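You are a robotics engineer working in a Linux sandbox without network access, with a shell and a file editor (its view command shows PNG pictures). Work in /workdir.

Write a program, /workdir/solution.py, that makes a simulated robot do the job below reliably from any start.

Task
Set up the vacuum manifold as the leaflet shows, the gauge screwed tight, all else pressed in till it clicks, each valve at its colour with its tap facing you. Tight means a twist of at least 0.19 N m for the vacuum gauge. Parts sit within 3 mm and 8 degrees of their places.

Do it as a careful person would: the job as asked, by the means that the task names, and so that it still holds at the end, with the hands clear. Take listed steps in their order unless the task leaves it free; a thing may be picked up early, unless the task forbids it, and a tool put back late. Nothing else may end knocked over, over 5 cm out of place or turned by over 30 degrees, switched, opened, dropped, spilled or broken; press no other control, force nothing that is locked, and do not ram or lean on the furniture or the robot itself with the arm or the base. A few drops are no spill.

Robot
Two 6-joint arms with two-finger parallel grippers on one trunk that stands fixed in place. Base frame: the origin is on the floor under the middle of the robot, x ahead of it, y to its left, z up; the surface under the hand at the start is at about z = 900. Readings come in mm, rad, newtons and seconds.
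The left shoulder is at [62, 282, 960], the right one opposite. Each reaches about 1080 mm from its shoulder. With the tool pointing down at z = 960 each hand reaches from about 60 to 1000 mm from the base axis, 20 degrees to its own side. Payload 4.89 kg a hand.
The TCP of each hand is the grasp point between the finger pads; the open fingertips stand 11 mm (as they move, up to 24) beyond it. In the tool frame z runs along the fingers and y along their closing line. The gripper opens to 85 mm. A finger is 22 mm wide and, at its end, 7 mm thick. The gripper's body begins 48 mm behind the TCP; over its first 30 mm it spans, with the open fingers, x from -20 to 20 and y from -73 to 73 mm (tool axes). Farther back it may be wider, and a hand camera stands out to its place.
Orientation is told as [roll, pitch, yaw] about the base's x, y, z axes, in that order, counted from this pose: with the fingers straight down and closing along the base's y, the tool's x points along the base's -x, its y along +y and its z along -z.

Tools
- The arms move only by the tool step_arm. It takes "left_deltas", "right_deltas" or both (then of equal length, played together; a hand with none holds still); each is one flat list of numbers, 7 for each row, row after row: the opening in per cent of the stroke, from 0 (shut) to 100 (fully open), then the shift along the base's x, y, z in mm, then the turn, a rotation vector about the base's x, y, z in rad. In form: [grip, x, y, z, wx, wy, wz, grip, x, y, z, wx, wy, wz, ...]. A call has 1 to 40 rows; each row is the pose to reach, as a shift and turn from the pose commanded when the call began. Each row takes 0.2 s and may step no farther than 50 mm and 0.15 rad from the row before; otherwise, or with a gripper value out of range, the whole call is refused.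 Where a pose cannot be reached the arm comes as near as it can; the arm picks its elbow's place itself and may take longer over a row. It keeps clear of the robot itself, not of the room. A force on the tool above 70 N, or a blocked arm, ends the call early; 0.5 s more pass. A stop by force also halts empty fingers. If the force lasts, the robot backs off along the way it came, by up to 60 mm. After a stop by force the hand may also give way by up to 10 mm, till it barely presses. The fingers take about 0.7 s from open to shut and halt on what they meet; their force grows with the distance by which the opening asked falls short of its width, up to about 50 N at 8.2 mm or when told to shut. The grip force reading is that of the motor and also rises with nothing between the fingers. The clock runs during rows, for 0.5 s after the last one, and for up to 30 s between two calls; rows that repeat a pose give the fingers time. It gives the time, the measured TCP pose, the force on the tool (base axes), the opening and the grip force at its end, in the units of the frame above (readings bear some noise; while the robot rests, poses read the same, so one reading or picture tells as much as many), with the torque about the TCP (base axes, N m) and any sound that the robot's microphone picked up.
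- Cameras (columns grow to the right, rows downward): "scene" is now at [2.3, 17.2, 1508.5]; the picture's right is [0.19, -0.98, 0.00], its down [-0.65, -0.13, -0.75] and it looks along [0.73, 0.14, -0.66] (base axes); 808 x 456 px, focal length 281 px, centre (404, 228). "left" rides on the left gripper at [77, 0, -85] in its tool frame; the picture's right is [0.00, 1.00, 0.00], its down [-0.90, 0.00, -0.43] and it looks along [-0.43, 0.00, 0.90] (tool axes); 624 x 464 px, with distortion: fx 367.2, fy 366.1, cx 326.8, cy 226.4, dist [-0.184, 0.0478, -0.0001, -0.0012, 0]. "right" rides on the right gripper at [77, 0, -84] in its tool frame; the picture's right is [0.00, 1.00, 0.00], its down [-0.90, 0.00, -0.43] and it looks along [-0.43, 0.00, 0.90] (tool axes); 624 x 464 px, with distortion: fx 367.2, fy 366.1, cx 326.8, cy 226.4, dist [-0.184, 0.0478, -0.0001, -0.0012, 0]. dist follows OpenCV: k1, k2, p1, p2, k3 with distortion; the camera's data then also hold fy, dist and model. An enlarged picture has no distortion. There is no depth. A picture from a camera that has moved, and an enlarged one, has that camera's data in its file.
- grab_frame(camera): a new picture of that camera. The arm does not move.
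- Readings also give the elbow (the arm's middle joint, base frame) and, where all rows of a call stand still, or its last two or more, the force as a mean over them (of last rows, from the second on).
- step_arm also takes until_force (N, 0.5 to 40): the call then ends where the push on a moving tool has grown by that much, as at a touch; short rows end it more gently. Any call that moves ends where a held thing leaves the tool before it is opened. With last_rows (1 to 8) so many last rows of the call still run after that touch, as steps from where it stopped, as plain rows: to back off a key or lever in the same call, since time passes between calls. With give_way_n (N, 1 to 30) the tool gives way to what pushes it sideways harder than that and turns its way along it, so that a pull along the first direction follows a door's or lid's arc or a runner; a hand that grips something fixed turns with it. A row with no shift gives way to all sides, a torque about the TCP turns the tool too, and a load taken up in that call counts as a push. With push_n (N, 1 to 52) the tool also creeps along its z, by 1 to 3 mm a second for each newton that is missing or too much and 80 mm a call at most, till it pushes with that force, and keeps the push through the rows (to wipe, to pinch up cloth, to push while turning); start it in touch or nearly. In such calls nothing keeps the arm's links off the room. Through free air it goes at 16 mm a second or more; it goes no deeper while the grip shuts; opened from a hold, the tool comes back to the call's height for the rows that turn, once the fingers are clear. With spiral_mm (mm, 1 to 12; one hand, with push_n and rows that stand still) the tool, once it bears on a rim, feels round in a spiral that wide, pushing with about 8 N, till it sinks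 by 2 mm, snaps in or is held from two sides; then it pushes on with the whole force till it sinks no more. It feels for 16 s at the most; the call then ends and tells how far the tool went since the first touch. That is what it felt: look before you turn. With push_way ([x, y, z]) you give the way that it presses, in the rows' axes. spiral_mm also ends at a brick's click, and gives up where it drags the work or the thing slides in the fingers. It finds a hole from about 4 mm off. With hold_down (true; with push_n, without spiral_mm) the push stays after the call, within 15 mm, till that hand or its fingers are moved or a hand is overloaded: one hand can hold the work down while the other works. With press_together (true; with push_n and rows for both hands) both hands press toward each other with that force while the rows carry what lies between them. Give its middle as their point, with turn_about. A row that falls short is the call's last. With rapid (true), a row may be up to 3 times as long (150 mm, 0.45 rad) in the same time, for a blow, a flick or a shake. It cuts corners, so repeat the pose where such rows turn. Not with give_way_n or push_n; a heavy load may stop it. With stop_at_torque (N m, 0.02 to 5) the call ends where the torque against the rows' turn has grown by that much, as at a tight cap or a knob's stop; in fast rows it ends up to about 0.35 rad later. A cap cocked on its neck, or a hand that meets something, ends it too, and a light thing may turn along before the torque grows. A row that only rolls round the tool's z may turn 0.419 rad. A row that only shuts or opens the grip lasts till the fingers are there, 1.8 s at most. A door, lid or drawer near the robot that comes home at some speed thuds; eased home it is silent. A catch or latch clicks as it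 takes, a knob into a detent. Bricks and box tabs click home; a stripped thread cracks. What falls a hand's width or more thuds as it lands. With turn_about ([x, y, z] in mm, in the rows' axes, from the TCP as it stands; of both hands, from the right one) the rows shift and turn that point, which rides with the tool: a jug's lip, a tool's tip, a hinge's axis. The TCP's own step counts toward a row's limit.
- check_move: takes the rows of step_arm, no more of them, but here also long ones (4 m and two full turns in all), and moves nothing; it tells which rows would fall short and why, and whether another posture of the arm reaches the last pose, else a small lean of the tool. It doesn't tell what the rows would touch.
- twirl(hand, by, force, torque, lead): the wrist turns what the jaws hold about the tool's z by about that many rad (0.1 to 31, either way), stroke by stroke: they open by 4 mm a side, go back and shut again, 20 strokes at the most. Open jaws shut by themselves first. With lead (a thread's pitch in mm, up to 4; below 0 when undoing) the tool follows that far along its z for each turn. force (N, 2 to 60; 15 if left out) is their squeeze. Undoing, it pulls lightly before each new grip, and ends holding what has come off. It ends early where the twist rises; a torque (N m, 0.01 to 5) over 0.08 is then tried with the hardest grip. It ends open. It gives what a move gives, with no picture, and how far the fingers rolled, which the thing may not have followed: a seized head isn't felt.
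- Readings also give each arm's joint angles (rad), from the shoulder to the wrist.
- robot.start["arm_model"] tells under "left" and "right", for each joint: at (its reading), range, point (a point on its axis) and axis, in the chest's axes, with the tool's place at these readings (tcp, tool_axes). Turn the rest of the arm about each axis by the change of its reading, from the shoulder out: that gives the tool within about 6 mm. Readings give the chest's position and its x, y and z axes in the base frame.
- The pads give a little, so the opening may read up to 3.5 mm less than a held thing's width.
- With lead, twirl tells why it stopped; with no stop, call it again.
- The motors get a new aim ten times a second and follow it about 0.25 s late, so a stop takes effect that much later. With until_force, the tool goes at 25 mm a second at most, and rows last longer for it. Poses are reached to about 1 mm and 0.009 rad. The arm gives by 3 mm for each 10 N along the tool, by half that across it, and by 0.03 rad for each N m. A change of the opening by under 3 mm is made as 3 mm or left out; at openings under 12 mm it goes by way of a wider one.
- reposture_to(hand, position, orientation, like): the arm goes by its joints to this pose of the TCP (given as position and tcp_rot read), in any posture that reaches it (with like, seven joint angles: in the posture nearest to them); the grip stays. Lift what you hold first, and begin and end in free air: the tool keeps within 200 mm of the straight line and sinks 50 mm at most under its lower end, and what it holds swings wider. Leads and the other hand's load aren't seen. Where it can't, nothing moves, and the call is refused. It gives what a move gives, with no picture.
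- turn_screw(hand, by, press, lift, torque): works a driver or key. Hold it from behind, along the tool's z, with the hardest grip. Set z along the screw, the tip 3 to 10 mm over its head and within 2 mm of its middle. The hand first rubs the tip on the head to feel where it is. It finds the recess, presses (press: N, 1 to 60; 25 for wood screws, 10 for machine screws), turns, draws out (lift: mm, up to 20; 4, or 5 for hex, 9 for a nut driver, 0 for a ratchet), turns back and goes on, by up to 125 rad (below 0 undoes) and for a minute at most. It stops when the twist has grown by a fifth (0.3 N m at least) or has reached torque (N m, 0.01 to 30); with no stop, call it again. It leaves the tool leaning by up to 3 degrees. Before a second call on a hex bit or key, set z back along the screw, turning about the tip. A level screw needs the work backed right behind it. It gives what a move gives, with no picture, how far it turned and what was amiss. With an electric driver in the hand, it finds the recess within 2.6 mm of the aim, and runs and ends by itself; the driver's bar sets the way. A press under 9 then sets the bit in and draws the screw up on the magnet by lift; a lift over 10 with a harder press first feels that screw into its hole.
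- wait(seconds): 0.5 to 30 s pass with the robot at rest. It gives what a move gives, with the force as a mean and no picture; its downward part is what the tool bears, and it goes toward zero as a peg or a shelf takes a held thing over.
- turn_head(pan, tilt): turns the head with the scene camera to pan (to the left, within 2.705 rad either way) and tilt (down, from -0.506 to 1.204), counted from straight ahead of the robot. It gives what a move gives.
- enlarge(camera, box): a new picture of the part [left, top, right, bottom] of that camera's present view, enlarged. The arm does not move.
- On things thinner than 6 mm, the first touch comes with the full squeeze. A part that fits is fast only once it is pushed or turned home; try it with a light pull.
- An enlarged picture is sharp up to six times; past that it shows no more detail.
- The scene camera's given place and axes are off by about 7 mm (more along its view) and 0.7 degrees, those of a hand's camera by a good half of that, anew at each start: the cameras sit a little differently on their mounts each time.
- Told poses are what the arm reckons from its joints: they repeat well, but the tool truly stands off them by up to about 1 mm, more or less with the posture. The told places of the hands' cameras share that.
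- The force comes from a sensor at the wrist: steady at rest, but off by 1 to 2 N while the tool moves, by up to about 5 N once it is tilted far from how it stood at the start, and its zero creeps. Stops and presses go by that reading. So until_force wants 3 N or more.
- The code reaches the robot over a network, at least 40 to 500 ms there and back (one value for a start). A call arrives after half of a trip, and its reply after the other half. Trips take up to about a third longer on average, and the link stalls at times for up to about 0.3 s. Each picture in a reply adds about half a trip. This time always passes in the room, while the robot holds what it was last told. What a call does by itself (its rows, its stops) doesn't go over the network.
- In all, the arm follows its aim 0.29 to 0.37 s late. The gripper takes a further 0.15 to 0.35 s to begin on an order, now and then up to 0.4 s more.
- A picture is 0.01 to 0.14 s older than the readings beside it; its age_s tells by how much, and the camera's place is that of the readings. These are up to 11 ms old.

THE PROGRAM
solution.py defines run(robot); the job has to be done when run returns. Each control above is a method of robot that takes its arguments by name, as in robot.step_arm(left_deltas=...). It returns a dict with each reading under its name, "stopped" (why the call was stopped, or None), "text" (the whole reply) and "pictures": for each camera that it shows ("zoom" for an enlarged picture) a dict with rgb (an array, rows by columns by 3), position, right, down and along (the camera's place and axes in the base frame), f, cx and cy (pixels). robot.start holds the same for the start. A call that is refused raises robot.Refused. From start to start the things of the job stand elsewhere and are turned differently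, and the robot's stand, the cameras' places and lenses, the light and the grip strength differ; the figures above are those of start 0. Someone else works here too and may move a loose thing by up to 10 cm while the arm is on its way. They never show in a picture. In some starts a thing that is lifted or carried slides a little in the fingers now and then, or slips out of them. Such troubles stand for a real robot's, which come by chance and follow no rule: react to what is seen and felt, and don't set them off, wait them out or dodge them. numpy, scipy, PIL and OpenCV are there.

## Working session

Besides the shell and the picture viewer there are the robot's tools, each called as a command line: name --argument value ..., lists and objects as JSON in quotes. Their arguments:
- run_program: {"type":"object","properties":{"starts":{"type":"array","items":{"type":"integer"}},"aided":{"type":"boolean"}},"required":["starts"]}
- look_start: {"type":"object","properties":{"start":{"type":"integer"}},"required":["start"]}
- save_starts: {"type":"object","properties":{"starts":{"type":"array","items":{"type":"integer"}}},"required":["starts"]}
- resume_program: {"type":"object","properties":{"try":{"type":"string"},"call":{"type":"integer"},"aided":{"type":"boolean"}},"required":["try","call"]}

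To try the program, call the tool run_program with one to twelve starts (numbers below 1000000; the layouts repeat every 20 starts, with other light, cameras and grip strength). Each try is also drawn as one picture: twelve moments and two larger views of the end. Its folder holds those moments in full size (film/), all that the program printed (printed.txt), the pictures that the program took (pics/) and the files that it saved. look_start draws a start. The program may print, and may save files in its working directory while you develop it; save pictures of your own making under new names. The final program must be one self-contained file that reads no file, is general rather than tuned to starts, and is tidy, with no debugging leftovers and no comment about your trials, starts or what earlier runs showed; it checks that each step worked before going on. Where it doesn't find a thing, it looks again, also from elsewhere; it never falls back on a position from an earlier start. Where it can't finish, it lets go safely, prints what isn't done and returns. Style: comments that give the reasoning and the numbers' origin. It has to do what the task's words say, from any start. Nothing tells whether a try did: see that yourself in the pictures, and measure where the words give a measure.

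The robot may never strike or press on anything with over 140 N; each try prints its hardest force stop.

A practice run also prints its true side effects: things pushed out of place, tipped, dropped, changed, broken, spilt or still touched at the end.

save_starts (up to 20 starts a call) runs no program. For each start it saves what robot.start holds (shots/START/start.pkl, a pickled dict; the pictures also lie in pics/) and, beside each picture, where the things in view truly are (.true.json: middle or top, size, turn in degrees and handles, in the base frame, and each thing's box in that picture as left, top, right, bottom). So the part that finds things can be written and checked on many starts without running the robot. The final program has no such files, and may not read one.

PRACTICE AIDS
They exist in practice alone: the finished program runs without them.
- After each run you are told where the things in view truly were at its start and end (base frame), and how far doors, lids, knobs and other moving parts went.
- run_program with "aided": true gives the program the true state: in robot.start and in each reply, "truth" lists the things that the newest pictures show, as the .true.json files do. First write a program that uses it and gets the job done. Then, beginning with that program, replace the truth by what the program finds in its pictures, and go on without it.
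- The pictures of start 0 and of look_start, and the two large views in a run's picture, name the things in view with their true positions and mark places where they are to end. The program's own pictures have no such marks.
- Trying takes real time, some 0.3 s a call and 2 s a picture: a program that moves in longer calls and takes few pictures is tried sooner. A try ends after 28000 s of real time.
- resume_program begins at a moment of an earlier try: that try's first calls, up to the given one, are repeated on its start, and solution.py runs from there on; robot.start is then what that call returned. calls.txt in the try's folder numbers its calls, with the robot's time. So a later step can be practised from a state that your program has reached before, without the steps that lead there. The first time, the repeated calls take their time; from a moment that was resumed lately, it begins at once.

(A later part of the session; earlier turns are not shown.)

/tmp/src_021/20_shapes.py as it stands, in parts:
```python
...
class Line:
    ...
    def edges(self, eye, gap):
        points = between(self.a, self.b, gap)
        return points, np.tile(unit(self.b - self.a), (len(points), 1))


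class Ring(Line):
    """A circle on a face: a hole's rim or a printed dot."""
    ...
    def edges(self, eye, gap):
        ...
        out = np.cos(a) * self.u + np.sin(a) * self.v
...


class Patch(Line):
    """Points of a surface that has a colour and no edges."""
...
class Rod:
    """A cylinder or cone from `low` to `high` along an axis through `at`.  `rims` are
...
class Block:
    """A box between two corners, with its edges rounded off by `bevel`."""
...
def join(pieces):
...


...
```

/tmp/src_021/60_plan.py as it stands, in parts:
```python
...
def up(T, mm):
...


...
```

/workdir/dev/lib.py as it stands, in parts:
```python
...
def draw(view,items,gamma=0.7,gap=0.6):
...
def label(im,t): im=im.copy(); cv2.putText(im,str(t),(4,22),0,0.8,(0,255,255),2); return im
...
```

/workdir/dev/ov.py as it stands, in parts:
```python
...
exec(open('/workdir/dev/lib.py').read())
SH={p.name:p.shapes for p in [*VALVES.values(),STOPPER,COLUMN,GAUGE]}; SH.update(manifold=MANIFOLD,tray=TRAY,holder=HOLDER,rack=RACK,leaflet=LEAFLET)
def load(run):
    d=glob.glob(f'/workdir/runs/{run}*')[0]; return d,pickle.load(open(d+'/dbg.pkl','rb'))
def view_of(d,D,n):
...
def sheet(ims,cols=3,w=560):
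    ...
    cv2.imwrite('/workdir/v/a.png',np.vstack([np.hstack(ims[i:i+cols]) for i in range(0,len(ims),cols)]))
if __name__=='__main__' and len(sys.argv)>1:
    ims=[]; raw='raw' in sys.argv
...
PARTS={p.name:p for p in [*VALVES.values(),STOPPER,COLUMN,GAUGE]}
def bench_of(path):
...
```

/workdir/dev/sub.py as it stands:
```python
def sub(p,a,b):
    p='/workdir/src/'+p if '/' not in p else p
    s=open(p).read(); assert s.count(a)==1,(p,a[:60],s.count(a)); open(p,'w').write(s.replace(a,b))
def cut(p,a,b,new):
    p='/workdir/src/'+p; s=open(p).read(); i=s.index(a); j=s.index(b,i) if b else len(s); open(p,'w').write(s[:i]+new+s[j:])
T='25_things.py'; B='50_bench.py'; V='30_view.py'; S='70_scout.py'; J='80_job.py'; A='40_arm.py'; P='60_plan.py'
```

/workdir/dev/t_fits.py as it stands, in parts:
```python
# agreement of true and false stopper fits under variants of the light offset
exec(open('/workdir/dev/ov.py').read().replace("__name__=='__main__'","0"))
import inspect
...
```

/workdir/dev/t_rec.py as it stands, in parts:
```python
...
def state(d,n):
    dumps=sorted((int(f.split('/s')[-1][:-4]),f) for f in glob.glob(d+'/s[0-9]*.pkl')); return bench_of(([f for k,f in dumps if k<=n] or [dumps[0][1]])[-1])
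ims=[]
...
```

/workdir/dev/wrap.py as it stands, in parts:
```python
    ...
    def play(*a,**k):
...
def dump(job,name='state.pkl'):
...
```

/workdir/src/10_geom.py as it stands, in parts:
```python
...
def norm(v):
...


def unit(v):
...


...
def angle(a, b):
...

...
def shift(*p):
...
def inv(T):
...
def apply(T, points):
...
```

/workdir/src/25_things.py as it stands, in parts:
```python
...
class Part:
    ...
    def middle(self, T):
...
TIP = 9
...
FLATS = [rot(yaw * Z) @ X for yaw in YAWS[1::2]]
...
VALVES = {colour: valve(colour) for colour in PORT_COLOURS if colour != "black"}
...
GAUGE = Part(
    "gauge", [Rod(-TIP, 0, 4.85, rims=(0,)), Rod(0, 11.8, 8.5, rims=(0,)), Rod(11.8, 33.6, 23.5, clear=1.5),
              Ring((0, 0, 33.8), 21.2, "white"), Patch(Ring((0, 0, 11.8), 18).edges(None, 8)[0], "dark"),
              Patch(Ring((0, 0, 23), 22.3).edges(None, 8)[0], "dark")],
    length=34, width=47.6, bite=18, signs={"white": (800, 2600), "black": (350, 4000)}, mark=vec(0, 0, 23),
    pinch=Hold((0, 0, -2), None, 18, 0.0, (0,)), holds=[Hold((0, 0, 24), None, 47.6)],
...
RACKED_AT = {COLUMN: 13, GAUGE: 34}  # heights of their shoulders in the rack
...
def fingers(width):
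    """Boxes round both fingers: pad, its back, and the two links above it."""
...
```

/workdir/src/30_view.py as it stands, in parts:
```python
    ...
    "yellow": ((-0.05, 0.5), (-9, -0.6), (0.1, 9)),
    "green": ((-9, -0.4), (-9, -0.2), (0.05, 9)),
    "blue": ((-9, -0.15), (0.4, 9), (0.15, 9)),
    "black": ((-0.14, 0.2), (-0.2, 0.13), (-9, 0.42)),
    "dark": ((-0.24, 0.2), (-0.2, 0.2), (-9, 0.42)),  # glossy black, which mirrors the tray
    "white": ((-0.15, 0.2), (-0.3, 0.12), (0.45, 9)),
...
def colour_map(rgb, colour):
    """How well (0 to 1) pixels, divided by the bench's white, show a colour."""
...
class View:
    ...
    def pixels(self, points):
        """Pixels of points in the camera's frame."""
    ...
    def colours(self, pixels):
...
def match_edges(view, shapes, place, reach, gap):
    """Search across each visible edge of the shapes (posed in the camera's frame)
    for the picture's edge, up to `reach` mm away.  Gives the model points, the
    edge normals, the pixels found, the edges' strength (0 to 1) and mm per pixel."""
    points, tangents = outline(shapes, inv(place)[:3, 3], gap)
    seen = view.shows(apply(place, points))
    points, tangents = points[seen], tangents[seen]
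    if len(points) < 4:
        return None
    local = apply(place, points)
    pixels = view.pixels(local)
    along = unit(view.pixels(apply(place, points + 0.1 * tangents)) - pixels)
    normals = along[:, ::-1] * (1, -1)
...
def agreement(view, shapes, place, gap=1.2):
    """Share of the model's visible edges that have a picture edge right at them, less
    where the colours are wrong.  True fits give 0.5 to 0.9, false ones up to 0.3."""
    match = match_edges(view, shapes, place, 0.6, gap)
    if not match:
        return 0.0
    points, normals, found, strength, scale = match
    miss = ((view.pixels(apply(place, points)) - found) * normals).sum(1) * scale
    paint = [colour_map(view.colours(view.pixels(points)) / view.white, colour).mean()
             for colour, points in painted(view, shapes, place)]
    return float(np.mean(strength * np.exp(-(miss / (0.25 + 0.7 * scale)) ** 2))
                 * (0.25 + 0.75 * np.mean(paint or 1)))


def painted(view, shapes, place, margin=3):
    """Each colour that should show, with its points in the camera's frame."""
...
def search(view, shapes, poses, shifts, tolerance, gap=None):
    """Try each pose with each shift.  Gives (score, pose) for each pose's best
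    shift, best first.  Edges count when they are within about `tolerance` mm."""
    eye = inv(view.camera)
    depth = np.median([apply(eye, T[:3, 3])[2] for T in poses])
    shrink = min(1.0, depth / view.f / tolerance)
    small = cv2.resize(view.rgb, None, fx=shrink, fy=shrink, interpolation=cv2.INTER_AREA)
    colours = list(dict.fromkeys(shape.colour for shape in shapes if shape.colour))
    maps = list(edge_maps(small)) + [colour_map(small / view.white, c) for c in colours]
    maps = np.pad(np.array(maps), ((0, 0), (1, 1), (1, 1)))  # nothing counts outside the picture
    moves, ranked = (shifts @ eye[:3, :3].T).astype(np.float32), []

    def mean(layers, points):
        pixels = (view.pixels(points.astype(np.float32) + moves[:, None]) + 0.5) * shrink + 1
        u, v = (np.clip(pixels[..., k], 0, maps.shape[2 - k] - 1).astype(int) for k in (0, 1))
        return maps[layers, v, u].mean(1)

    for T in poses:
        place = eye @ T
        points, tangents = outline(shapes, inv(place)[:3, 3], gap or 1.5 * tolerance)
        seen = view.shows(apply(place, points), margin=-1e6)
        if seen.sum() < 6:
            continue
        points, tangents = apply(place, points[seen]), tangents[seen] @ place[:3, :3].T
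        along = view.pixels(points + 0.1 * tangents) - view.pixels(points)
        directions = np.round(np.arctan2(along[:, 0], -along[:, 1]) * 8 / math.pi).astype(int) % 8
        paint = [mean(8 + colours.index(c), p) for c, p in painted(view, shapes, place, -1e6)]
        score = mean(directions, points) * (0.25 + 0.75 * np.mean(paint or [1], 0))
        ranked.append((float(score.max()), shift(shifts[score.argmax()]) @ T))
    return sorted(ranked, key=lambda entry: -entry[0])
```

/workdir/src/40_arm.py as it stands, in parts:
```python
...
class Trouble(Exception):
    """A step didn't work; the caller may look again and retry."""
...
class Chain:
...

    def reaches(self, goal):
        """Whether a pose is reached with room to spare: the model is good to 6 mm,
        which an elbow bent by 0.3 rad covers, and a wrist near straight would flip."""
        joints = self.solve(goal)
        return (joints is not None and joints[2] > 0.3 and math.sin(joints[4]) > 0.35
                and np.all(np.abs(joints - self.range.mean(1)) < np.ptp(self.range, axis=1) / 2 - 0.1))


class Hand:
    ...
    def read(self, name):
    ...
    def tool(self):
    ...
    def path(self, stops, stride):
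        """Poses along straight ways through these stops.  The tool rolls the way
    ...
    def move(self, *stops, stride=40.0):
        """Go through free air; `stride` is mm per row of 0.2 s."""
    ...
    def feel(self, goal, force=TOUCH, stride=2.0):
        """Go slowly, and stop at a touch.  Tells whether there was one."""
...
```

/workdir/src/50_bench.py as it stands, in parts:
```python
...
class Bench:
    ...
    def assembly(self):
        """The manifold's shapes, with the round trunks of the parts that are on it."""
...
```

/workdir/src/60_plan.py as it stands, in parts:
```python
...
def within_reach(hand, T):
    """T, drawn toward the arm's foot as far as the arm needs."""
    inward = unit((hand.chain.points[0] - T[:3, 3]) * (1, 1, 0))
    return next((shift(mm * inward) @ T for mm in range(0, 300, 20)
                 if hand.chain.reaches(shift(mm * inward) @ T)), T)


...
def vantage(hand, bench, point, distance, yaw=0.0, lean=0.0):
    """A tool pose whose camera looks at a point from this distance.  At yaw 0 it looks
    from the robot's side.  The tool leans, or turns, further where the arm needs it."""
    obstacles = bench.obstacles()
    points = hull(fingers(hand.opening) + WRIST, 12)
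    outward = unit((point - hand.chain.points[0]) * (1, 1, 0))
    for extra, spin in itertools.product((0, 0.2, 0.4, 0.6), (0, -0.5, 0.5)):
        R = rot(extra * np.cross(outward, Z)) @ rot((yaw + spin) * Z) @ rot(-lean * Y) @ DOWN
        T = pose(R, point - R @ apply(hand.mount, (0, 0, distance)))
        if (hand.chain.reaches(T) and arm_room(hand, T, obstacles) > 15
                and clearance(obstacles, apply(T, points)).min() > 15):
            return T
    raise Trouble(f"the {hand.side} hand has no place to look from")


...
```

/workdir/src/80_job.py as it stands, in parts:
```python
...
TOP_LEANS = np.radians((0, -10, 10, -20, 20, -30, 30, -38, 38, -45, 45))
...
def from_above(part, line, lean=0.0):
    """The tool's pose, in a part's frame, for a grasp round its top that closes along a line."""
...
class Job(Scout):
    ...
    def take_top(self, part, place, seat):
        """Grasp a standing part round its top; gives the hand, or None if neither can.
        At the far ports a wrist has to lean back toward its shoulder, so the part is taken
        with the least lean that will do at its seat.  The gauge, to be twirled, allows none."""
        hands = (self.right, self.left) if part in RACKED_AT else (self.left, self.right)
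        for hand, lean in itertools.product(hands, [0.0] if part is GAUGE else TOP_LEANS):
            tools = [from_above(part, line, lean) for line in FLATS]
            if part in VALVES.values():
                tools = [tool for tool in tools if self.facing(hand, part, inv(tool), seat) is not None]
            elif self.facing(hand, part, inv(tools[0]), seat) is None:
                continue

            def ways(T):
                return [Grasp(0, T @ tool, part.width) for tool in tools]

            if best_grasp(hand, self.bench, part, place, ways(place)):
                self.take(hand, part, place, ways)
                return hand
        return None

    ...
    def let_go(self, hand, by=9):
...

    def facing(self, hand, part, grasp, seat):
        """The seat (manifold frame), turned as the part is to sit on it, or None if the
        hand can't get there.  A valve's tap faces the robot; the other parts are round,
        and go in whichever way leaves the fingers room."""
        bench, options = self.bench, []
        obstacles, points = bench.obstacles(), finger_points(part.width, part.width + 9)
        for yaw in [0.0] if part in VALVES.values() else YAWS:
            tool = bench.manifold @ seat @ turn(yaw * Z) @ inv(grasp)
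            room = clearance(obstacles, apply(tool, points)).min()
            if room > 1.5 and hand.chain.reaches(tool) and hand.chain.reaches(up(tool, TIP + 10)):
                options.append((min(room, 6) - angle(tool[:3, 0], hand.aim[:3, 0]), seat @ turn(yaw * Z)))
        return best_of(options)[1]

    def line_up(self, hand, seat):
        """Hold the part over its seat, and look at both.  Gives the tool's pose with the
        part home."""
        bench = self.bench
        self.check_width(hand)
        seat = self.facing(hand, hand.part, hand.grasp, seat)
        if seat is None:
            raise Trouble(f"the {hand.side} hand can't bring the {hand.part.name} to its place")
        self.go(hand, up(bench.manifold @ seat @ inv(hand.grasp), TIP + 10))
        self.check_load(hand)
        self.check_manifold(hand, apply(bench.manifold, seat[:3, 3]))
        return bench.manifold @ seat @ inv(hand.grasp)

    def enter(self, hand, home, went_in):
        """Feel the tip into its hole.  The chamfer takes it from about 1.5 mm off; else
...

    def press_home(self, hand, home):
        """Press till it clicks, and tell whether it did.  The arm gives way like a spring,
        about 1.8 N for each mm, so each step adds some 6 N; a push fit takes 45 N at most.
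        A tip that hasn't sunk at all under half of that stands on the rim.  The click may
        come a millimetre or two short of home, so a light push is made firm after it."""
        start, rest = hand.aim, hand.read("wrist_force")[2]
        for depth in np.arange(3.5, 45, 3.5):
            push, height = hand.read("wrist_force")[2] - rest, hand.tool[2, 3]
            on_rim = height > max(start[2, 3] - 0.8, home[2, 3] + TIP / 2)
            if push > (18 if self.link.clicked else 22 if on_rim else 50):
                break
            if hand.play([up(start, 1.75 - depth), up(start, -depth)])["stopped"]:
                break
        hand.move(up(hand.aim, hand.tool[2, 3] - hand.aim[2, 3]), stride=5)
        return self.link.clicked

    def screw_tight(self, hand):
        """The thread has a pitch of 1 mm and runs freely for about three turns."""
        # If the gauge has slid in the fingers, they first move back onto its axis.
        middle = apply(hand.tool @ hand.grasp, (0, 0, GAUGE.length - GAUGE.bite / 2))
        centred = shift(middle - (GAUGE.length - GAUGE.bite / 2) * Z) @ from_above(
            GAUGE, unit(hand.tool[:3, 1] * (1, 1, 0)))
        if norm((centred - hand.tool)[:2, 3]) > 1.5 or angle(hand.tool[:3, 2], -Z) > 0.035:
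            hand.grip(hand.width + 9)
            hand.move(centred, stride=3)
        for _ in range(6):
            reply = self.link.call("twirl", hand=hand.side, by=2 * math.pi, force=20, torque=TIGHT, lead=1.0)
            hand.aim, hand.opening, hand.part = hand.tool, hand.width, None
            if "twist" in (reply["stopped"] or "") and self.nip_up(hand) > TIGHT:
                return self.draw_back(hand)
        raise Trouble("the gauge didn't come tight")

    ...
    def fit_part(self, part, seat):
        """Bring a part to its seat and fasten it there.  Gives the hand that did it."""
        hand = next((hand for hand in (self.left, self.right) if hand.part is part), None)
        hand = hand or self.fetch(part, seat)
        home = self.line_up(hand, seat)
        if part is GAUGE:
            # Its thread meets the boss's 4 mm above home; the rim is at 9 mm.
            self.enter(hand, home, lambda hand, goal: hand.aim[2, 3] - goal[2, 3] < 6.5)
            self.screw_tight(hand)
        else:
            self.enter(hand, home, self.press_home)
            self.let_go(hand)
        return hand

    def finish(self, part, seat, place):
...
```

```bash
cd /workdir && python3 - <<'E'
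import glob,re,numpy as np
out=[]
for f in sorted(glob.glob('runs/02[3-7]*/log.txt')):
    home=None; z0=None
    for l in open(f):
        m=re.search(r' home \[\s*([-\d.]+)\s+([-\d.]+)\s+([-\d.]+)',l)
        if m: home=float(m[3])
        m=re.search(r'touch;.*\] \[([-\d.]+), ([-\d.]+), ([-\d.]+)\] \[',l)
        if m: z0=float(m[3])
        m=re.match(r'\s*\d+\s+[\d.]+\s+press (\w+ valve) (.*)',l)
        if m:
            st=[re.match(r'(-?[\d.]+):(-?\d+)(\*?)(!?)',s).groups() for s in m[2].split()]
            for z,F,c,_ in st:
                if c: break
                if int(F)>21: out.append((round(z0-home,1),float(z),int(F),round(z0-home-float(z),1),f[5:16])); break
out.sort(key=lambda r:r[3]); print(len(out)); print(*out[:12],sep='\n')
E
```

```text
36
(6.7, 4.6, 22, 2.1, '024_start50')
(7.1, 4.9, 24, 2.2, '027_start7/')
(7.1, 4.9, 23, 2.2, '027_start7/')
(6.8, 4.5, 24, 2.3, '024_start47')
(7.5, 5.1, 22, 2.4, '024_start54')
(7.4, 5.0, 24, 2.4, '027_start0/')
(5.8, 3.4, 22, 2.4, '027_start5/')
(7.1, 4.7, 22, 2.4, '027_start7/')
(7.2, 4.7, 22, 2.5, '024_start46')
(7.6, 5.1, 22, 2.5, '024_start52')
(7.5, 5.0, 24, 2.5, '027_start0/')
(7.4, 4.9, 22, 2.5, '027_start2/')
```

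```bash
cd /workdir && cat > /tmp/e1.py <<'E'
exec(open('/workdir/dev/sub.py').read())
cut(J,'    def press_home(self','    def screw_tight','''    def press_home(self, hand, home):
        """Press till it clicks, and tell whether the tip is in its hole.  The arm gives way
        like a spring, about 1.8 N for each mm, so each step adds some 6 N; a push fit takes
        45 N at most.  Under half of that a tight tip sinks by over 2 mm, one on the rim by
        under 1 mm.  The click may come a little short of home, so a light push is made firm
        after it.  A tool that gets past home is sliding along the part."""
        start, rest = hand.aim, hand.read("wrist_force")[2]
        for depth in np.arange(3.5, 45, 3.5):
            push, height = hand.read("wrist_force")[2] - rest, hand.tool[2, 3]
            on_rim = height > max(start[2, 3] - 1.5, home[2, 3] + TIP / 2)
            if push > (18 if self.link.clicked else 22 if on_rim else 50) or height < home[2, 3] - 3:
                break
            if hand.play([up(start, 1.75 - depth), up(start, -depth)])["stopped"]:
                break
        hand.move(up(hand.aim, hand.tool[2, 3] - hand.aim[2, 3]), stride=5)
        return self.link.clicked or not on_rim

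    def snap_in(self, hand, home):
        """Without a click the part has jammed, or has slid in the fingers.  A light pull
        tells whether it can be taken out, or has to be left standing for a fresh grasp."""
        part = hand.part
        self.enter(hand, home, self.press_home)
        if self.link.clicked:
            return self.let_go(hand)
        pressed = hand.aim
        if hand.feel(up(home, TIP + 3), stride=0.5):
            hand.move(pressed)
            self.let_go(hand)
        raise Trouble(f"the {part.name} sank without a click")

''')
sub(J,'''            self.enter(hand, home, self.press_home)
            self.let_go(hand)
        return hand
''','''            self.snap_in(hand, home)
        return hand
''')
sub(J,'''        with the least lean that will do at its seat.  The gauge, to be twirled, allows none."""
        hands = (self.right, self.left) if part in RACKED_AT else (self.left, self.right)
        for hand, lean in itertools.product(hands, [0.0] if part is GAUGE else TOP_LEANS):
            tools = [from_above(part, line, lean) for line in FLATS]
            if part in VALVES.values():
                tools = [tool for tool in tools if self.facing(hand, part, inv(tool), seat) is not None]
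            elif self.facing(hand, part, inv(tools[0]), seat) is None:
                continue
''','''        with the least lean that will do at its seat, if possible with 6 mm of reach to spare
        for the grasp's errors.  The gauge, to be twirled, allows no lean."""
        hands = (self.right, self.left) if part in RACKED_AT else (self.left, self.right)
        for hand, spare, lean in itertools.product(hands, (6, 0), [0.0] if part is GAUGE else TOP_LEANS):
            tools = [from_above(part, line, lean) for line in FLATS]
            if part in VALVES.values():
                tools = [T for T in tools if self.facing(hand, part, inv(T), seat, spare) is not None]
            elif self.facing(hand, part, inv(tools[0]), seat, spare) is None:
                continue
''')
sub(J,'def facing(self, hand, part, grasp, seat):','def facing(self, hand, part, grasp, seat, spare=0):')
sub(J,'''            if room > 1.5 and hand.chain.reaches(tool) and hand.chain.reaches(up(tool, TIP + 10)):
''','''            farther = shift(spare * hand.chain.outward(tool[:3, 3])) @ tool
            if room > 1.5 and all(map(hand.chain.reaches, (tool, farther, up(farther, TIP + 10)))):
''')
sub(A,'''    def reaches(self, goal):''','''    def outward(self, point):
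        """The level direction from the arm's foot to a point."""
        return unit((point - self.points[0]) * (1, 1, 0))

    def reaches(self, goal):''')
sub(P,'''    inward = unit((hand.chain.points[0] - T[:3, 3]) * (1, 1, 0))
''','''    inward = -hand.chain.outward(T[:3, 3])
''')
sub(P,'''    outward = unit((point - hand.chain.points[0]) * (1, 1, 0))
''','''    outward = hand.chain.outward(point)
''')
E
python3 /tmp/e1.py && python3 - <<'E'
exec(open('/workdir/dev/ov.py').read().replace("__name__=='__main__'","0"))
d,D=load('027_start2')
e=[e for e in D['views'] if e['n']==87][0]; print(json.dumps(e['truth'],default=lambda x:x.tolist())[:900])
E
grep -n -B12 "can't bring" runs/027_start2/log.txt | cut -c1-170 | head -30
```

```text
[{"name": "vacuum gauge", "centre": [789.0, -58.0, 925.0], "size": [48.0, 48.0, 43.0], "yaw": 77.0, "tilt": 180, "foot_top_z": [904.0, 947.0]}, {"name": "luer stopper", "centre": [899.0, 373.0, 911.0], "size": [14.0, 14.0, 27.0], "yaw": 14.0, "tilt": 90, "foot_top_z": [903.0, 919.0]}, {"name": "luer stopper", "centre": [834.0, 72.0, 911.0], "size": [14.0, 14.0, 27.0], "yaw": -117.0, "tilt": 90, "foot_top_z": [903.0, 919.0]}, {"name": "red luer valve", "centre": [819.0, 316.0, 912.0], "size": [22.0, 27.0, 41.0], "yaw": -135.0, "tilt": 91, "foot_top_z": [898.0, 927.0]}, {"name": "yellow luer valve", "centre": [679.0, 452.0, 912.0], "size": [22.0, 27.0, 41.0], "yaw": -21.0, "tilt": 91, "foot_top_z": [898.0, 927.0]}, {"name": "green luer valve", "centre": [814.0, 505.0, 912.0], "size": [22.0, 27.0, 41.0], "yaw": -112.0, "tilt": 91, "foot_top_z": [898.0, 927.0]}, {"name": "blue luer valve", "
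631-1088 2083.0 STEP the column on valve 2 0 ['col[ 842 -140  943]t0', 'col[ 772 -190  942]t0']
632-1088 2083.0 fit_part column 
633-1088 2083.0  fetch column 
634-1088 2083.0   seek column
635-1088 2083.0   take_top column  
636-1088 2083.0      grasp right c0.02 w18.4 lean20 yaw15 [ 837.71 -141.45  978.62] 0.0s
637-1088 2083.0    take right column  
638-1088 2083.0       grasp right c0.02 w18.4 lean20 yaw15 [ 837.71 -141.45  978.62] 0.0s
639-1090 2087.4       fit find_again column 0.71 [ 841.82 -140.3   917.35] d [-0.65 -0.08  0.29] [-0.1  0.2 -0. ]
640-1090 2087.4       grasp right c0.00 w18.4 lean20 yaw15 [ 837.3  -141.45  978.93] 0.0s
641-1094 2095.1       shut right 18.2 59.8 [-1.3 -1.  -0.3]
642-1095 2097.4  line_up right 
643:1095 2097.4   !! the right hand can't bring the column to its place
644:With the column on valve 2: the right hand can't bring the column to its place.
```

```bash
cd /workdir && cat > dev/t_lab.py <<'E'
# labelled gauge/column fits from aided runs -> /tmp/lab.pkl
exec(open('/workdir/dev/ov.py').read().replace("__name__=='__main__'","0"))
S=[]
for d in sorted(glob.glob('/workdir/runs/02[0-9]*')):
    if not os.path.exists(d+'/dbg.pkl'): continue
    D=pickle.load(open(d+'/dbg.pkl','rb')); V={e['n']:e for e in D['views']}; best={}
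    for f in D['fits']:
        if f['name'] in('gauge','column') and f['who'] in('settle',) and f['n'] in V and V[f['n']].get('truth') and f['score']>0.2:
            p=PARTS[f['name']]; k=(f['n'],f['name'],tuple(np.round(p.middle(f['T'])[:2]/30).astype(int)),round(f['T'][2,2]*1.5))
            if f['score']>best.get(k,{'score':0})['score']: best[k]=f
    for f in best.values():
        p=PARTS[f['name']]; m=p.middle(f['T']); tilt=math.degrees(angle(f['T'][:3,2],Z))
        tr=[t for t in V[f['n']]['truth'] if f['name'] in t['name'] and 'rack' not in t['name']]
        dd=[(norm(m-t['centre']),abs(tilt-t.get('tilt',0))) for t in tr]
        dist,dt=min(dd,default=(999,0))
        lab='true' if dist<5 and dt<12 else 'false' if dist>40 else 'near'
        S.append(dict(run=d.split('/')[-1],n=f['n'],name=f['name'],T=f['T'],score=f['score'],lab=lab,dist=dist,dt=dt,screens=f['screens'],depth=apply(inv(f['camera']),m)[2]))
pickle.dump(S,open('/tmp/lab.pkl','wb'))
for name in('gauge','column'):
    for lab in('true','near','false'):
        s=[e['score'] for e in S if e['name']==name and e['lab']==lab]; print(name,lab,len(s),np.percentile(s,[0,10,50,90,100]) if s else '')
print(collections.Counter(e['run'] for e in S))
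E
python3 dev/t_lab.py
```

```text
gauge true 34 [0.23 0.37 0.42 0.6  0.65]
gauge near 47 [0.2  0.21 0.31 0.37 0.39]
gauge false 94 [0.2  0.26 0.34 0.4  0.43]
column true 6 [0.42 0.47 0.56 0.62 0.62]
column near 354 [0.2  0.21 0.25 0.31 0.37]
column false 795 [0.2  0.21 0.23 0.29 0.37]
Counter({'027_start2': 1272, '027_start5': 45, '027_start0': 7, '027_start7': 6})
```

```bash
cd /workdir && cat dev/t_drop.py | cut -c1-260; for r in runs/02[0-7]*; do echo -n "$r $(ls $r/pics 2>/dev/null | wc -l) $(test -f $r/dbg.pkl && echo dbg); "; done; python3 - <<'E'
import pickle,numpy as np,collections
S=pickle.load(open('/tmp/lab.pkl','rb'))
for lab in('true','near','false'):
    G=collections.defaultdict(list)
    for e in S:
        if e['name']=='gauge' and e['lab']==lab: G[e['run'][9:],tuple((e['T'][:2,3]/20).round().astype(int)*20),round(e['T'][2,2],1)].append(f"{e['n']}:{e['score']:.2f}")
    print(lab); [print('  ',k[0],list(map(int,k[1])),k[2],*v[:7]) for k,v in G.items()]
E
```

```text
import sys; sys.argv=['x']
exec(open('/workdir/dev/ov.py').read())
d,D=load('021_start0'); b=bench_of(d+'/s1.pkl'); b.loose=[]; ims=[]
for n in (53,56,59,62,54,57,63,60):
    v=view_of(d,D,n); v.screens+=b.screens(); it=[]
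    for part in (COLUMN,GAUGE):
        t=time.time(); P=list(b.sightings(v,part)); t1=time.time()-t; R=[b.spot(v,part,p) for p in P]
        print(n,part.name,f'{t1:.1f}s {time.time()-t-t1:.1f}s',[(v.at_height(p,b.floor+12)[:2].round().tolist(),round(float(s),2),T is not None and desc(part,T)) for p,(s,T) in zip(P,R)])
        it+=[(part.shapes,inv(v.camera)@T) for s,T in R if s>.25]
    ims.append(label(draw(v,it,gap=2),n))
sheet(ims[:6],3,620)
runs/020_start0 22 dbg; runs/020_start11 22 dbg; runs/021_start0 44 dbg; runs/021_start11 24 dbg; runs/022_start0 732 dbg; runs/022_start11 788 dbg; runs/022_start13 1372 dbg; runs/023_start41 184 dbg; runs/023_start42 232 dbg; runs/023_start43 230 dbg; runs/023_start44 316 dbg; runs/024_start45 196 dbg; runs/024_start46 238 dbg; runs/024_start47 246 dbg; runs/024_start48 218 dbg; runs/024_start49 276 dbg; runs/024_start50 248 dbg; runs/024_start52 204 dbg; runs/024_start54 224 dbg; runs/025_start48 6 dbg; runs/026_start43 94 dbg; runs/026_start46 98 dbg; runs/027_start0 316 dbg; runs/027_start1 226 dbg; runs/027_start2 3438 dbg; runs/027_start3 244 dbg; runs/027_start5 298 dbg; runs/027_start7 268 dbg; true
   2 [800, -60] -1.0 77:0.44 114:0.41 120:0.43 306:0.39 376:0.40 377:0.50 388:0.40
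   2 [780, -60] -1.0 87:0.28 244:0.45 299:0.40 334:0.55 341:0.65 350:0.50 398:0.23
   7 [620, -120] 1.0 78:0.59 89:0.61
near
   2 [800, -60] 0.8 77:0.28 87:0.23 114:0.23 244:0.29 299:0.28 377:0.25 395:0.33
   2 [760, -60] -0.2 77:0.22
   2 [800, -80] 0.6 127:0.38 130:0.36 203:0.37 206:0.35 258:0.36 395:0.37 398:0.36
   2 [780, -60] 0.8 203:0.32
   2 [800, -60] 1.0 334:0.21 534:0.21 535:0.21 546:0.26 745:0.21
   2 [780, -60] 1.0 341:0.26 753:0.26
   2 [780, -80] -0.1 350:0.36 555:0.36
   2 [800, -60] 0.7 376:0.22
   2 [780, -80] -0.3 495:0.28
   2 [780, -80] 0.7 719:0.27
   2 [780, -80] -0.2 763:0.36
   7 [620, -120] -0.1 78:0.33
   7 [660, -140] 0.5 78:0.32
false
   2 [720, -120] 0.5 76:0.30
   2 [820, -80] 0.4 77:0.35
   2 [640, 100] 0.0 112:0.23 112:0.23 115:0.28 375:0.23 378:0.29 581:0.23 581:0.24
   2 [720, 100] -0.2 112:0.38
   2 [720, 120] -0.1 115:0.38 523:0.38 584:0.40
   2 [640, 120] 0.0 115:0.30
   2 [820, -80] 0.3 120:0.25
   2 [780, -80] 0.6 127:0.28 395:0.29
   2 [780, 300] 0.6 128:0.40 204:0.37 259:0.39 452:0.39 664:0.39
   2 [800, 300] 0.6 128:0.34 204:0.34 259:0.36 396:0.38 452:0.35 599:0.37 599:0.35
   2 [660, 100] -0.1 129:0.39 205:0.39 450:0.41 453:0.39 600:0.39
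   2 [620, 80] 0.6 153:0.33 285:0.33
   2 [640, 80] 0.6 163:0.35 483:0.33 628:0.34
   2 [620, 80] 0.5 163:0.43 166:0.39
   2 [660, 120] -0.1 202:0.41 257:0.40 394:0.40 397:0.40
   2 [800, -80] 0.6 203:0.36
   2 [720, 100] 0.1 205:0.41 597:0.38
   2 [700, 180] 0.1 205:0.27
   2 [640, 120] 0.6 227:0.34 240:0.36 284:0.34 295:0.36 420:0.34 421:0.34 431:0.36
   2 [620, 100] 0.6 227:0.33 482:0.33 483:0.34 628:0.33
   2 [620, 100] 0.5 240:0.41
   2 [700, 140] 0.6 269:0.27 464:0.28 613:0.27
   2 [620, 120] 0.6 284:0.34 420:0.34 421:0.33 482:0.33
   2 [620, 140] 0.6 285:0.33 688:0.34
   2 [800, 280] 0.6 342:0.20
   2 [640, 80] 0.0 378:0.30
   2 [720, 100] -0.1 378:0.39
   2 [700, 120] 0.6 462:0.29
   2 [640, 100] 0.6 489:0.35
   2 [780, -200] -0.2 496:0.21 647:0.27
   2 [760, -140] -0.1 502:0.26
   2 [700, 140] 0.5 514:0.27
   2 [780, -140] -0.1 534:0.30
   2 [800, -140] -0.1 534:0.34
   2 [660, 80] -0.1 597:0.40
   2 [700, 380] 0.7 629:0.37
   2 [720, 380] 0.5 640:0.39
   2 [660, 140] -0.1 662:0.40
   2 [640, 140] 0.6 688:0.33
   7 [560, 40] -0.2 80:0.34
   7 [540, 60] -0.1 81:0.23
```

```bash
cd /workdir && cat > dev/t_show.py <<'E'
import sys; A_=sys.argv[1:]; sys.argv=['x']
exec(open('/workdir/dev/ov.py').read())
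S=pickle.load(open('/tmp/lab.pkl','rb')); ims=[]; name=A_[0]
for a in A_[1:]:
    if not a.isdigit(): run=a; d,D=load(a); continue
    e=max((e for e in S if e['run']==run and e['n']==int(a) and e['name']==name),key=lambda e:e['score']); v=view_of(d,D,int(a))
    ims.append(label(draw(v,[(PARTS[name].shapes,inv(v.camera)@e['T'])],gap=2.5),f"{a} {e['lab']} {e['score']:.2f} d{e['depth']:.0f}"))
sheet(ims,3,560)
E
python3 dev/t_show.py gauge 027_start2 87 341 377 163 205 128 127 027_start7 78 80; python3 - <<'E'
import pickle,collections
for r in('022_start0','022_start11','022_start13','021_start0','020_start0'):
    D=pickle.load(open(f'/workdir/runs/{r}/dbg.pkl','rb')); print(r,sum(bool(e.get('truth')) for e in D['views']),len(D['views']),collections.Counter((f['who'],f['name']) for f in D['fits'] if f['name'] in('gauge','column')))
E
```

```text
022_start0 0 363 Counter({('settle', 'gauge'): 1056, ('settle', 'column'): 312, ('find_racked', 'gauge'): 44, ('find_racked', 'column'): 29, ('<genexpr>', 'gauge'): 10, ('find_again', 'gauge'): 1})
022_start11 0 391 Counter({('settle', 'column'): 2319, ('settle', 'gauge'): 1039, ('find_racked', 'gauge'): 41, ('find_racked', 'column'): 31, ('<genexpr>', 'gauge'): 10, ('find_again', 'gauge'): 1})
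022_start13 0 683 Counter({('settle', 'column'): 3788, ('settle', 'gauge'): 208, ('find_racked', 'gauge'): 45, ('find_racked', 'column'): 24, ('<genexpr>', 'column'): 10, ('<genexpr>', 'gauge'): 4, ('find_again', 'gauge'): 1, ('check_load', 'gauge'): 1, ('find_again', 'column'): 1})
021_start0 19 19 Counter({('racked', 'column'): 7, ('racked', 'gauge'): 6, ('find_again', 'column'): 3, ('find_again', 'gauge'): 1})
020_start0 8 8 Counter({('racked', 'column'): 9, ('racked', 'gauge'): 6, ('find_again', 'gauge'): 1})
```

View /workdir/v/a.png

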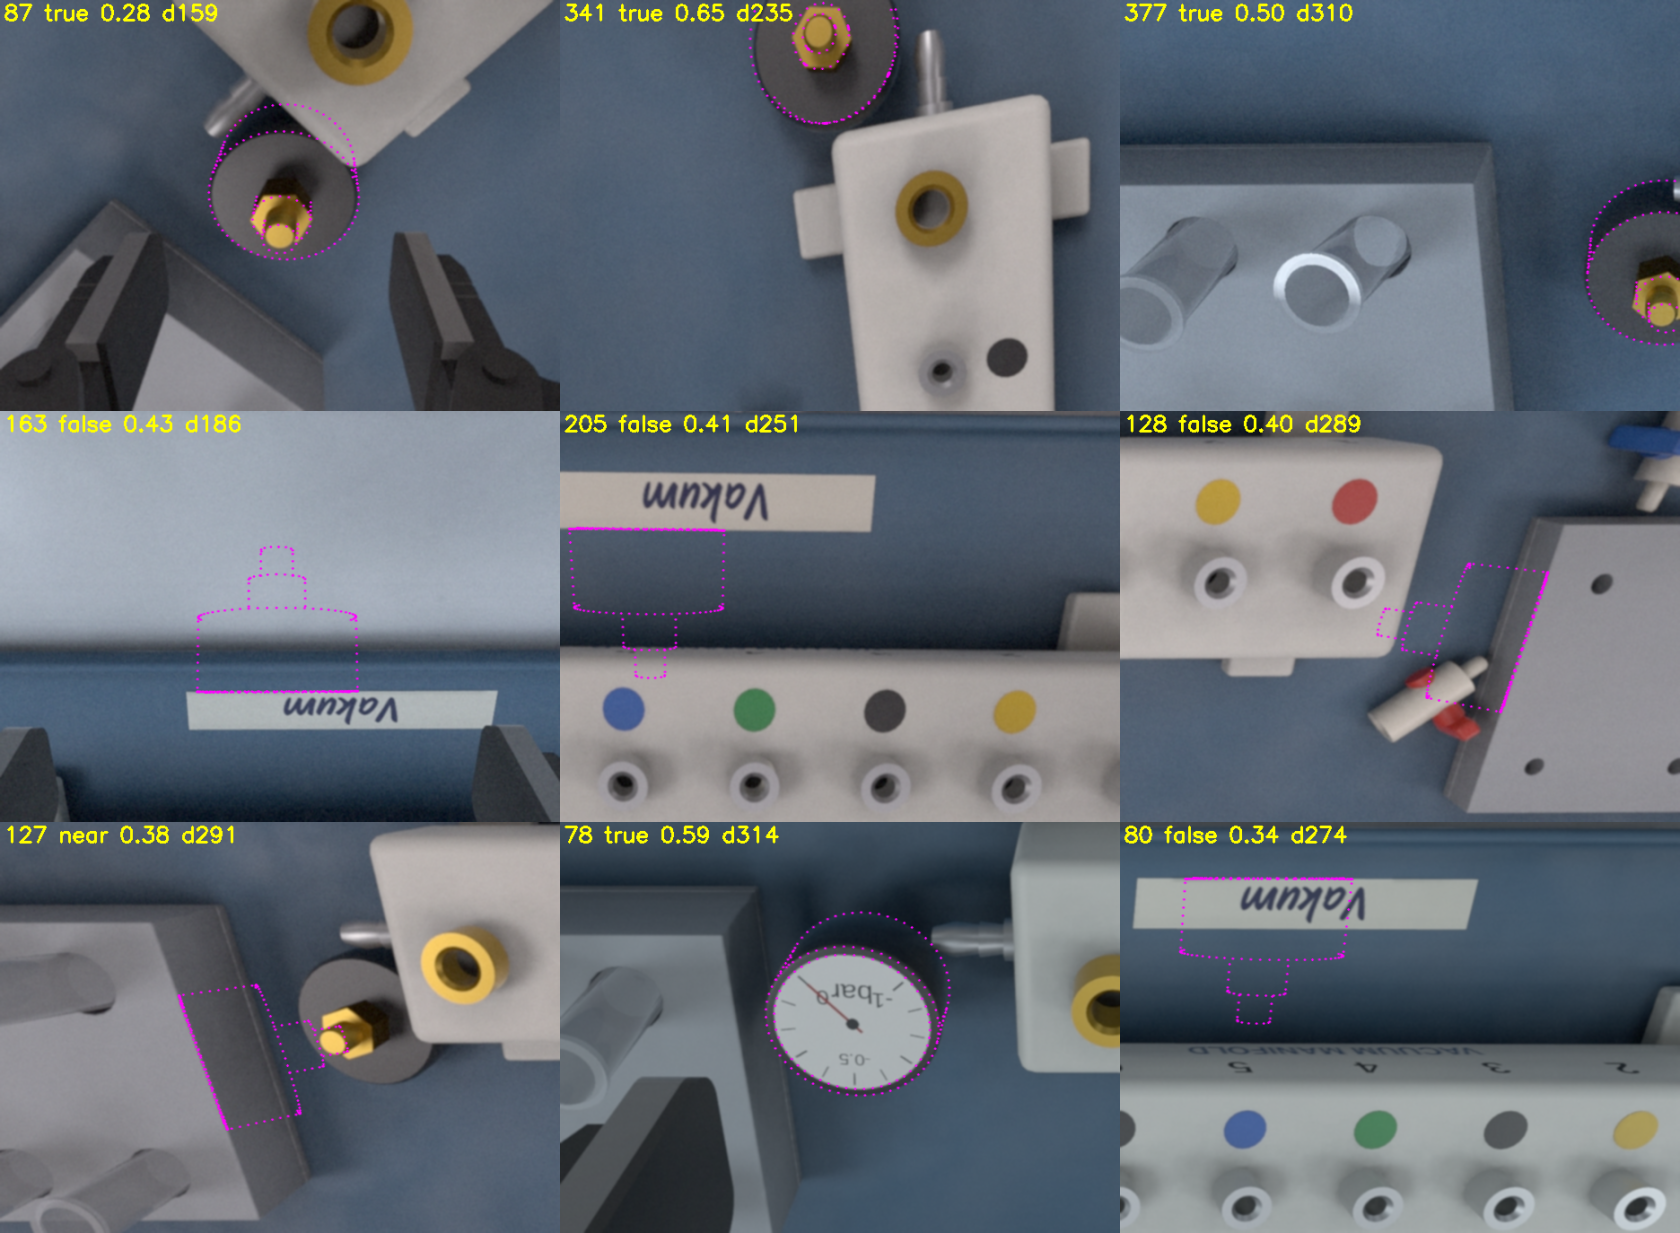

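```bash
cd /workdir && cp -r src /tmp/src_ctx6 && cat > /tmp/e2.py <<'E'
exec(open('/workdir/dev/sub.py').read())
sub(V,'''    miss = ((view.pixels(apply(place, points)) - found) * normals).sum(1) * scale
    paint = [colour_map(view.colours(view.pixels(points)) / view.white, colour).mean()
             for colour, points in painted(view, shapes, place)]
    return float(np.mean(strength * np.exp(-(miss / (0.25 + 0.7 * scale)) ** 2))
                 * (0.25 + 0.75 * np.mean(paint or 1)))
''','''    pixels = view.pixels(apply(place, points))
    miss = ((pixels - found) * normals).sum(1) * scale
    paint = [colour_map(view.colours(view.pixels(points)) / view.white, colour).mean()
             for colour, points in painted(view, shapes, place)]
    return float(strength * np.exp(-(miss / (0.25 + 0.7 * scale)) ** 2) @ shares(pixels * scale, gap)
                 * (0.25 + 0.75 * np.mean(paint or 1)))


def shares(points, gap):
    """Weights that sum to 1, by which points that crowd within a gap count as one.  Else
    any straight edge would do for all the rings of a part that is seen from the side."""
    weights = 1 / np.maximum(1 - norm(points[:, None] - points) / gap, 0).sum(1)
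    return weights / weights.sum()
''')
sub(V,'''        paint = [mean(8 + colours.index(c), p) for c, p in painted(view, shapes, place, -1e6)]
        score = mean(directions, points) * (0.25 + 0.75 * np.mean(paint or [1], 0))
''','''        paint = [read(8 + colours.index(c), p).mean(1) for c, p in painted(view, shapes, place, -1e6)]
        weights = shares(view.pixels(points) * depth / view.f, gap)
        score = read(directions, points) @ weights * (0.25 + 0.75 * np.mean(paint or [1], 0))
''')
sub(V,'''    def mean(layers, points):''','''    def read(layers, points):''')
sub(V,'''        return maps[layers, v, u].mean(1)''','''        return maps[layers, v, u]''')
sub(V,'''inv(place)[:3, 3], gap or 1.5 * tolerance)''','''inv(place)[:3, 3], gap)''')
sub(V,'''    eye = inv(view.camera)
    depth =''','''    eye, gap = inv(view.camera), gap or 1.5 * tolerance
    depth =''')
sub(T,'''    "gauge", [Rod(-TIP, 0, 4.85, rims=(0,)), Rod(0, 11.8, 8.5, rims=(0,)), Rod(11.8, 33.6, 23.5, clear=1.5),
              Ring((0, 0, 33.8), 21.2, "white"), Patch(Ring((0, 0, 11.8), 18).edges(None, 8)[0], "dark"),''','''    "gauge", [Rod(-TIP, 0, 4.85, colour="brass", rims=(0,)), Rod(0, 11.8, 8.5, colour="brass", rims=(0,)),
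              Rod(11.8, 33.6, 23.5, clear=1.5),
              Ring((0, 0, 33.8), 21.2, "white"), Patch(Ring((0, 0, 11.8), 18).edges(None, 8)[0], "dark"),''')
sub(V,'''    "green": (''','''    "brass": ((0.08, 0.7), (-9, -0.3), (0.03, 9)),
    "green": (''')
E
python3 /tmp/e2.py && cat > dev/t_col.py <<'E'
exec(open('/workdir/dev/ov.py').read().replace("__name__=='__main__'","0"))
S=pickle.load(open('/tmp/lab.pkl','rb')); C=collections.defaultdict(list); L={}
for e in S:
    if e['name']=='gauge' and e['lab']=='true':
        d,D=L.setdefault(e['run'],None) or L.__setitem__(e['run'],load(e['run'])) or L[e['run']]
        v=view_of(d,D,e['n'])
        for c,P in painted(v,GAUGE.shapes,inv(v.camera)@e['T']):
            x=v.colours(v.pixels(P))/v.white; r,g,b=np.log(x+.02).T; C[c].append(np.c_[r-g,b-g,x.max(1),colour_map(x,c)])
for c,x in C.items(): print(c); print(np.percentile(np.vstack(x),[5,20,50,80,95],axis=0).T)
E
python3 dev/t_col.py
```

```text
brass
[[ 0.22  0.25  0.27  0.31  0.41]
 [-1.52 -1.21 -1.04 -0.98 -0.88]
 [ 0.12  0.39  0.73  1.01  1.15]
 [ 1.    1.    1.    1.    1.  ]]
dark
[[-0.32 -0.14 -0.02  0.01  0.03]
 [-0.02  0.01  0.04  0.14  0.31]
 [ 0.09  0.13  0.26  0.31  0.43]
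 [ 0.    0.3   1.    1.    1.  ]]
white
[[ 0.    0.01  0.01  0.02  0.02]
 [-0.02 -0.02 -0.02 -0.02 -0.01]
 [ 0.77  0.9   1.09  1.13  1.14]
 [ 1.    1.    1.    1.    1.  ]]
```

```bash
cd /workdir && cat > /tmp/e3.py <<'E'
exec(open('/workdir/dev/sub.py').read())
sub(V,'''"dark": ((-0.24, 0.2), (-0.2, 0.2), (-9, 0.42)),''','''"dark": ((-0.24, 0.2), (-0.2, 0.2), (-9, 0.6)),''')
sub(T,'''signs={"white": (800, 2600), "black": (350, 4000)}''','''signs={"white": (800, 2600), "dark": (350, 4000)}''') if 0 else None
E
python3 /tmp/e3.py && cat > dev/t_agree.py <<'E'
# re-score logged fits with the present agreement(): old vs new, by who/name
exec(open('/workdir/dev/ov.py').read().replace("__name__=='__main__'","0"))
from multiprocessing import Pool
LAB={(e['run'],e['n'],e['name'],round(e['score'],6)):e['lab'] for e in pickle.load(open('/tmp/lab.pkl','rb'))}
def state(d,n):
    dumps=sorted((int(f.split('/s')[-1][:-4]),f) for f in glob.glob(d+'/s[0-9]*.pkl')); return bench_of(([f for k,f in dumps if k<=n] or [dumps[0][1]])[-1])
GAP=dict(check_load=.6,check_manifold=.7,locate=1.5)
def work(d):
    cv2.setNumThreads(1); D=pickle.load(open(d+'/dbg.pkl','rb')); run=d.split('/')[-1]; best={}; out=[]; ns={e['n'] for e in D['views']}
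    for f in D['fits']:
        if f['n'] in ns and f['name'] and f['score']>.2:
            k=(f['n'],f['name'],f['who'],tuple(np.round(f['T'][:2,3]/30).astype(int)),round(f['T'][2,2]*1.5) if f['name'] in('gauge','column') else 0)
            if f['score']>best.get(k,{'score':0})['score']: best[k]=f
    last=None
    for f in sorted(best.values(),key=lambda f:f['n']):
        if last!=f['n']: v=view_of(d,D,f['n']); last=f['n']; b=state(d,f['n'])
        v.camera=f['camera']; v.screens=[(P,[Block(x['low'],x['high'],x['bevel']) for x in sh if x]) for P,sh in f['screens']]
        sh=b.assembly() if f['name']=='manifold' else SH[f['name']]
        if f['who']=='check_manifold' or f['name']=='manifold': v.screens+=[(f['T']@T,p.shapes) for p,T in b.fitted.values()]
        g=GAP.get(f['who'],1.0); pl=inv(v.camera)@f['T']; new=agreement(v,sh,pl,g)
        keep=globals()['shares']; globals()['shares']=lambda p,g:np.full(len(p),1/len(p)); old=agreement(v,sh,pl,g); globals()['shares']=keep
        out.append(dict(run=run,n=f['n'],name=f['name'],who=f['who'],logged=f['score'],old=old,new=new,T=f['T'],lab=LAB.get((run,f['n'],f['name'],round(f['score'],6)))))
    return out
R=sum(Pool(6).map(work,[d for d in sorted(glob.glob('/workdir/runs/02[2-9]*'))+sorted(glob.glob('/workdir/runs/03*')) if os.path.exists(d+'/dbg.pkl')],1),[]); pickle.dump(R,open('/tmp/agree.pkl','wb'))
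E
nproc; time python3 dev/t_agree.py; cat > dev/t_agree2.py <<'E'
import pickle,numpy as np,collections
np.set_printoptions(precision=2,suppress=True,linewidth=160)
R=pickle.load(open('/tmp/agree.pkl','rb')); G=collections.defaultdict(list)
for r in R:
    n='valve' if 'valve' in r['name'] else r['name']
    if r['lab']: G[n,'settle',r['lab']].append(r)
    elif n in('gauge','column') and r['who']=='settle': G[n,'settle','?'].append(r)
    else: G[n,r['who'],'hi' if r['logged']>.42 else 'lo'].append(r)
for k in sorted(G):
    p=lambda s:np.percentile([r[s] for r in G[k]],[0,5,50,95,100]); print(f"{' '.join(k):32s}{len(G[k]):5d}",p('old'),p('new'))
E
python3 dev/t_agree2.py
```

```text
2
column <genexpr> hi                72 [0.52 0.58 0.69 0.74 0.76] [0.54 0.61 0.71 0.76 0.77]
column check_load hi               74 [0.47 0.54 0.65 0.75 0.77] [0.46 0.53 0.67 0.76 0.8 ]
column find_again hi               77 [0.49 0.55 0.69 0.81 0.81] [0.48 0.57 0.72 0.83 0.83]
column find_again lo                1 [0.41 0.41 0.41 0.41 0.41] [0.39 0.39 0.39 0.39 0.39]
column find_racked hi             231 [0.42 0.48 0.65 0.76 0.77] [0.42 0.51 0.68 0.78 0.79]
column find_racked lo              67 [0.2  0.21 0.31 0.41 0.41] [0.18 0.19 0.33 0.42 0.43]
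column settle ?                  1132 [0.13 0.2  0.23 0.34 0.5 ] [0.09 0.13 0.2  0.33 0.52]
column settle false               701 [0.18 0.2  0.23 0.33 0.37] [0.1  0.15 0.22 0.31 0.48]
column settle near                335 [0.18 0.2  0.24 0.34 0.37] [0.09 0.13 0.22 0.33 0.4 ]
column settle true                  6 [0.42 0.44 0.56 0.62 0.62] [0.43 0.45 0.56 0.65 0.66]
gauge <genexpr> hi                 20 [0.66 0.67 0.73 0.77 0.79] [0.7  0.71 0.76 0.79 0.8 ]
gauge check_load hi                20 [0.62 0.63 0.66 0.69 0.69] [0.66 0.67 0.7  0.72 0.74]
gauge find_again hi                29 [0.71 0.72 0.76 0.79 0.8 ] [0.74 0.76 0.79 0.82 0.83]
gauge find_racked hi               27 [0.57 0.66 0.73 0.77 0.78] [0.6  0.7  0.77 0.81 0.82]
gauge settle ?                    345 [0.14 0.18 0.28 0.64 0.81] [0.08 0.11 0.17 0.68 0.91]
gauge settle false                 87 [0.16 0.17 0.27 0.35 0.41] [0.1  0.12 0.17 0.2  0.22]
gauge settle near                  47 [0.14 0.21 0.29 0.45 0.48] [0.13 0.14 0.21 0.34 0.36]
gauge settle true                  34 [0.39 0.41 0.47 0.65 0.65] [0.35 0.39 0.45 0.57 0.64]
holder <genexpr> hi                76 [0.63 0.69 0.74 0.86 0.91] [0.63 0.68 0.74 0.87 0.93]
holder locate hi                   76 [0.75 0.81 0.87 0.92 0.94] [0.77 0.81 0.88 0.93 0.94]
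leaflet <genexpr> hi               25 [0.45 0.48 0.53 0.63 0.76] [0.42 0.48 0.52 0.62 0.76]
leaflet <genexpr> lo               12 [0.29 0.29 0.35 0.4  0.4 ] [0.29 0.29 0.34 0.39 0.39]
manifold <genexpr> hi              17 [0.45 0.46 0.52 0.62 0.64] [0.47 0.48 0.54 0.62 0.64]
manifold <genexpr> lo              19 [0.29 0.3  0.39 0.43 0.43] [0.31 0.32 0.43 0.44 0.44]
manifold check_manifold hi        408 [0.35 0.47 0.63 0.76 0.81] [0.37 0.49 0.66 0.78 0.85]
manifold check_manifold lo          1 [0.24 0.24 0.24 0.24 0.24] [0.22 0.22 0.22 0.22 0.22]
manifold locate hi                 34 [0.44 0.45 0.56 0.71 0.73] [0.46 0.47 0.58 0.74 0.76]
manifold locate lo                  2 [0.36 0.36 0.37 0.38 0.38] [0.37 0.37 0.37 0.38 0.38]
rack <genexpr> hi                  85 [0.73 0.75 0.84 0.88 0.91] [0.74 0.77 0.86 0.91 0.93]
rack <genexpr> lo                   3 [0.23 0.23 0.29 0.36 0.37] [0.23 0.24 0.3  0.37 0.38]
rack locate hi                     85 [0.74 0.77 0.83 0.9  0.92] [0.76 0.79 0.84 0.91 0.93]
stopper <genexpr> hi               36 [0.66 0.66 0.71 0.75 0.77] [0.61 0.62 0.66 0.71 0.73]
stopper check_load hi              72 [0.51 0.57 0.65 0.72 0.75] [0.5  0.55 0.63 0.68 0.71]
stopper settle hi                 278 [0.32 0.44 0.6  0.71 0.82] [0.2  0.42 0.62 0.73 0.81]
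stopper settle lo                 604 [0.15 0.21 0.26 0.38 0.42] [0.09 0.13 0.22 0.37 0.46]
tray <genexpr> hi                 164 [0.42 0.59 0.81 0.94 0.96] [0.41 0.58 0.8  0.93 0.96]
tray <genexpr> lo                  39 [0.2  0.2  0.29 0.39 0.42] [0.2  0.2  0.29 0.38 0.44]
valve <genexpr> hi                 73 [0.6  0.7  0.76 0.79 0.81] [0.67 0.72 0.78 0.81 0.82]
valve check_load hi               130 [0.51 0.55 0.67 0.74 0.8 ] [0.5  0.55 0.67 0.74 0.81]
valve settle hi                  1037 [0.42 0.54 0.74 0.82 0.98] [0.33 0.58 0.77 0.86 0.98]
valve settle lo                   379 [0.16 0.2  0.27 0.39 0.42] [0.08 0.12 0.23 0.4  0.51]
real	1m20.369s
user	2m8.575s
sys	0m4.809s
```

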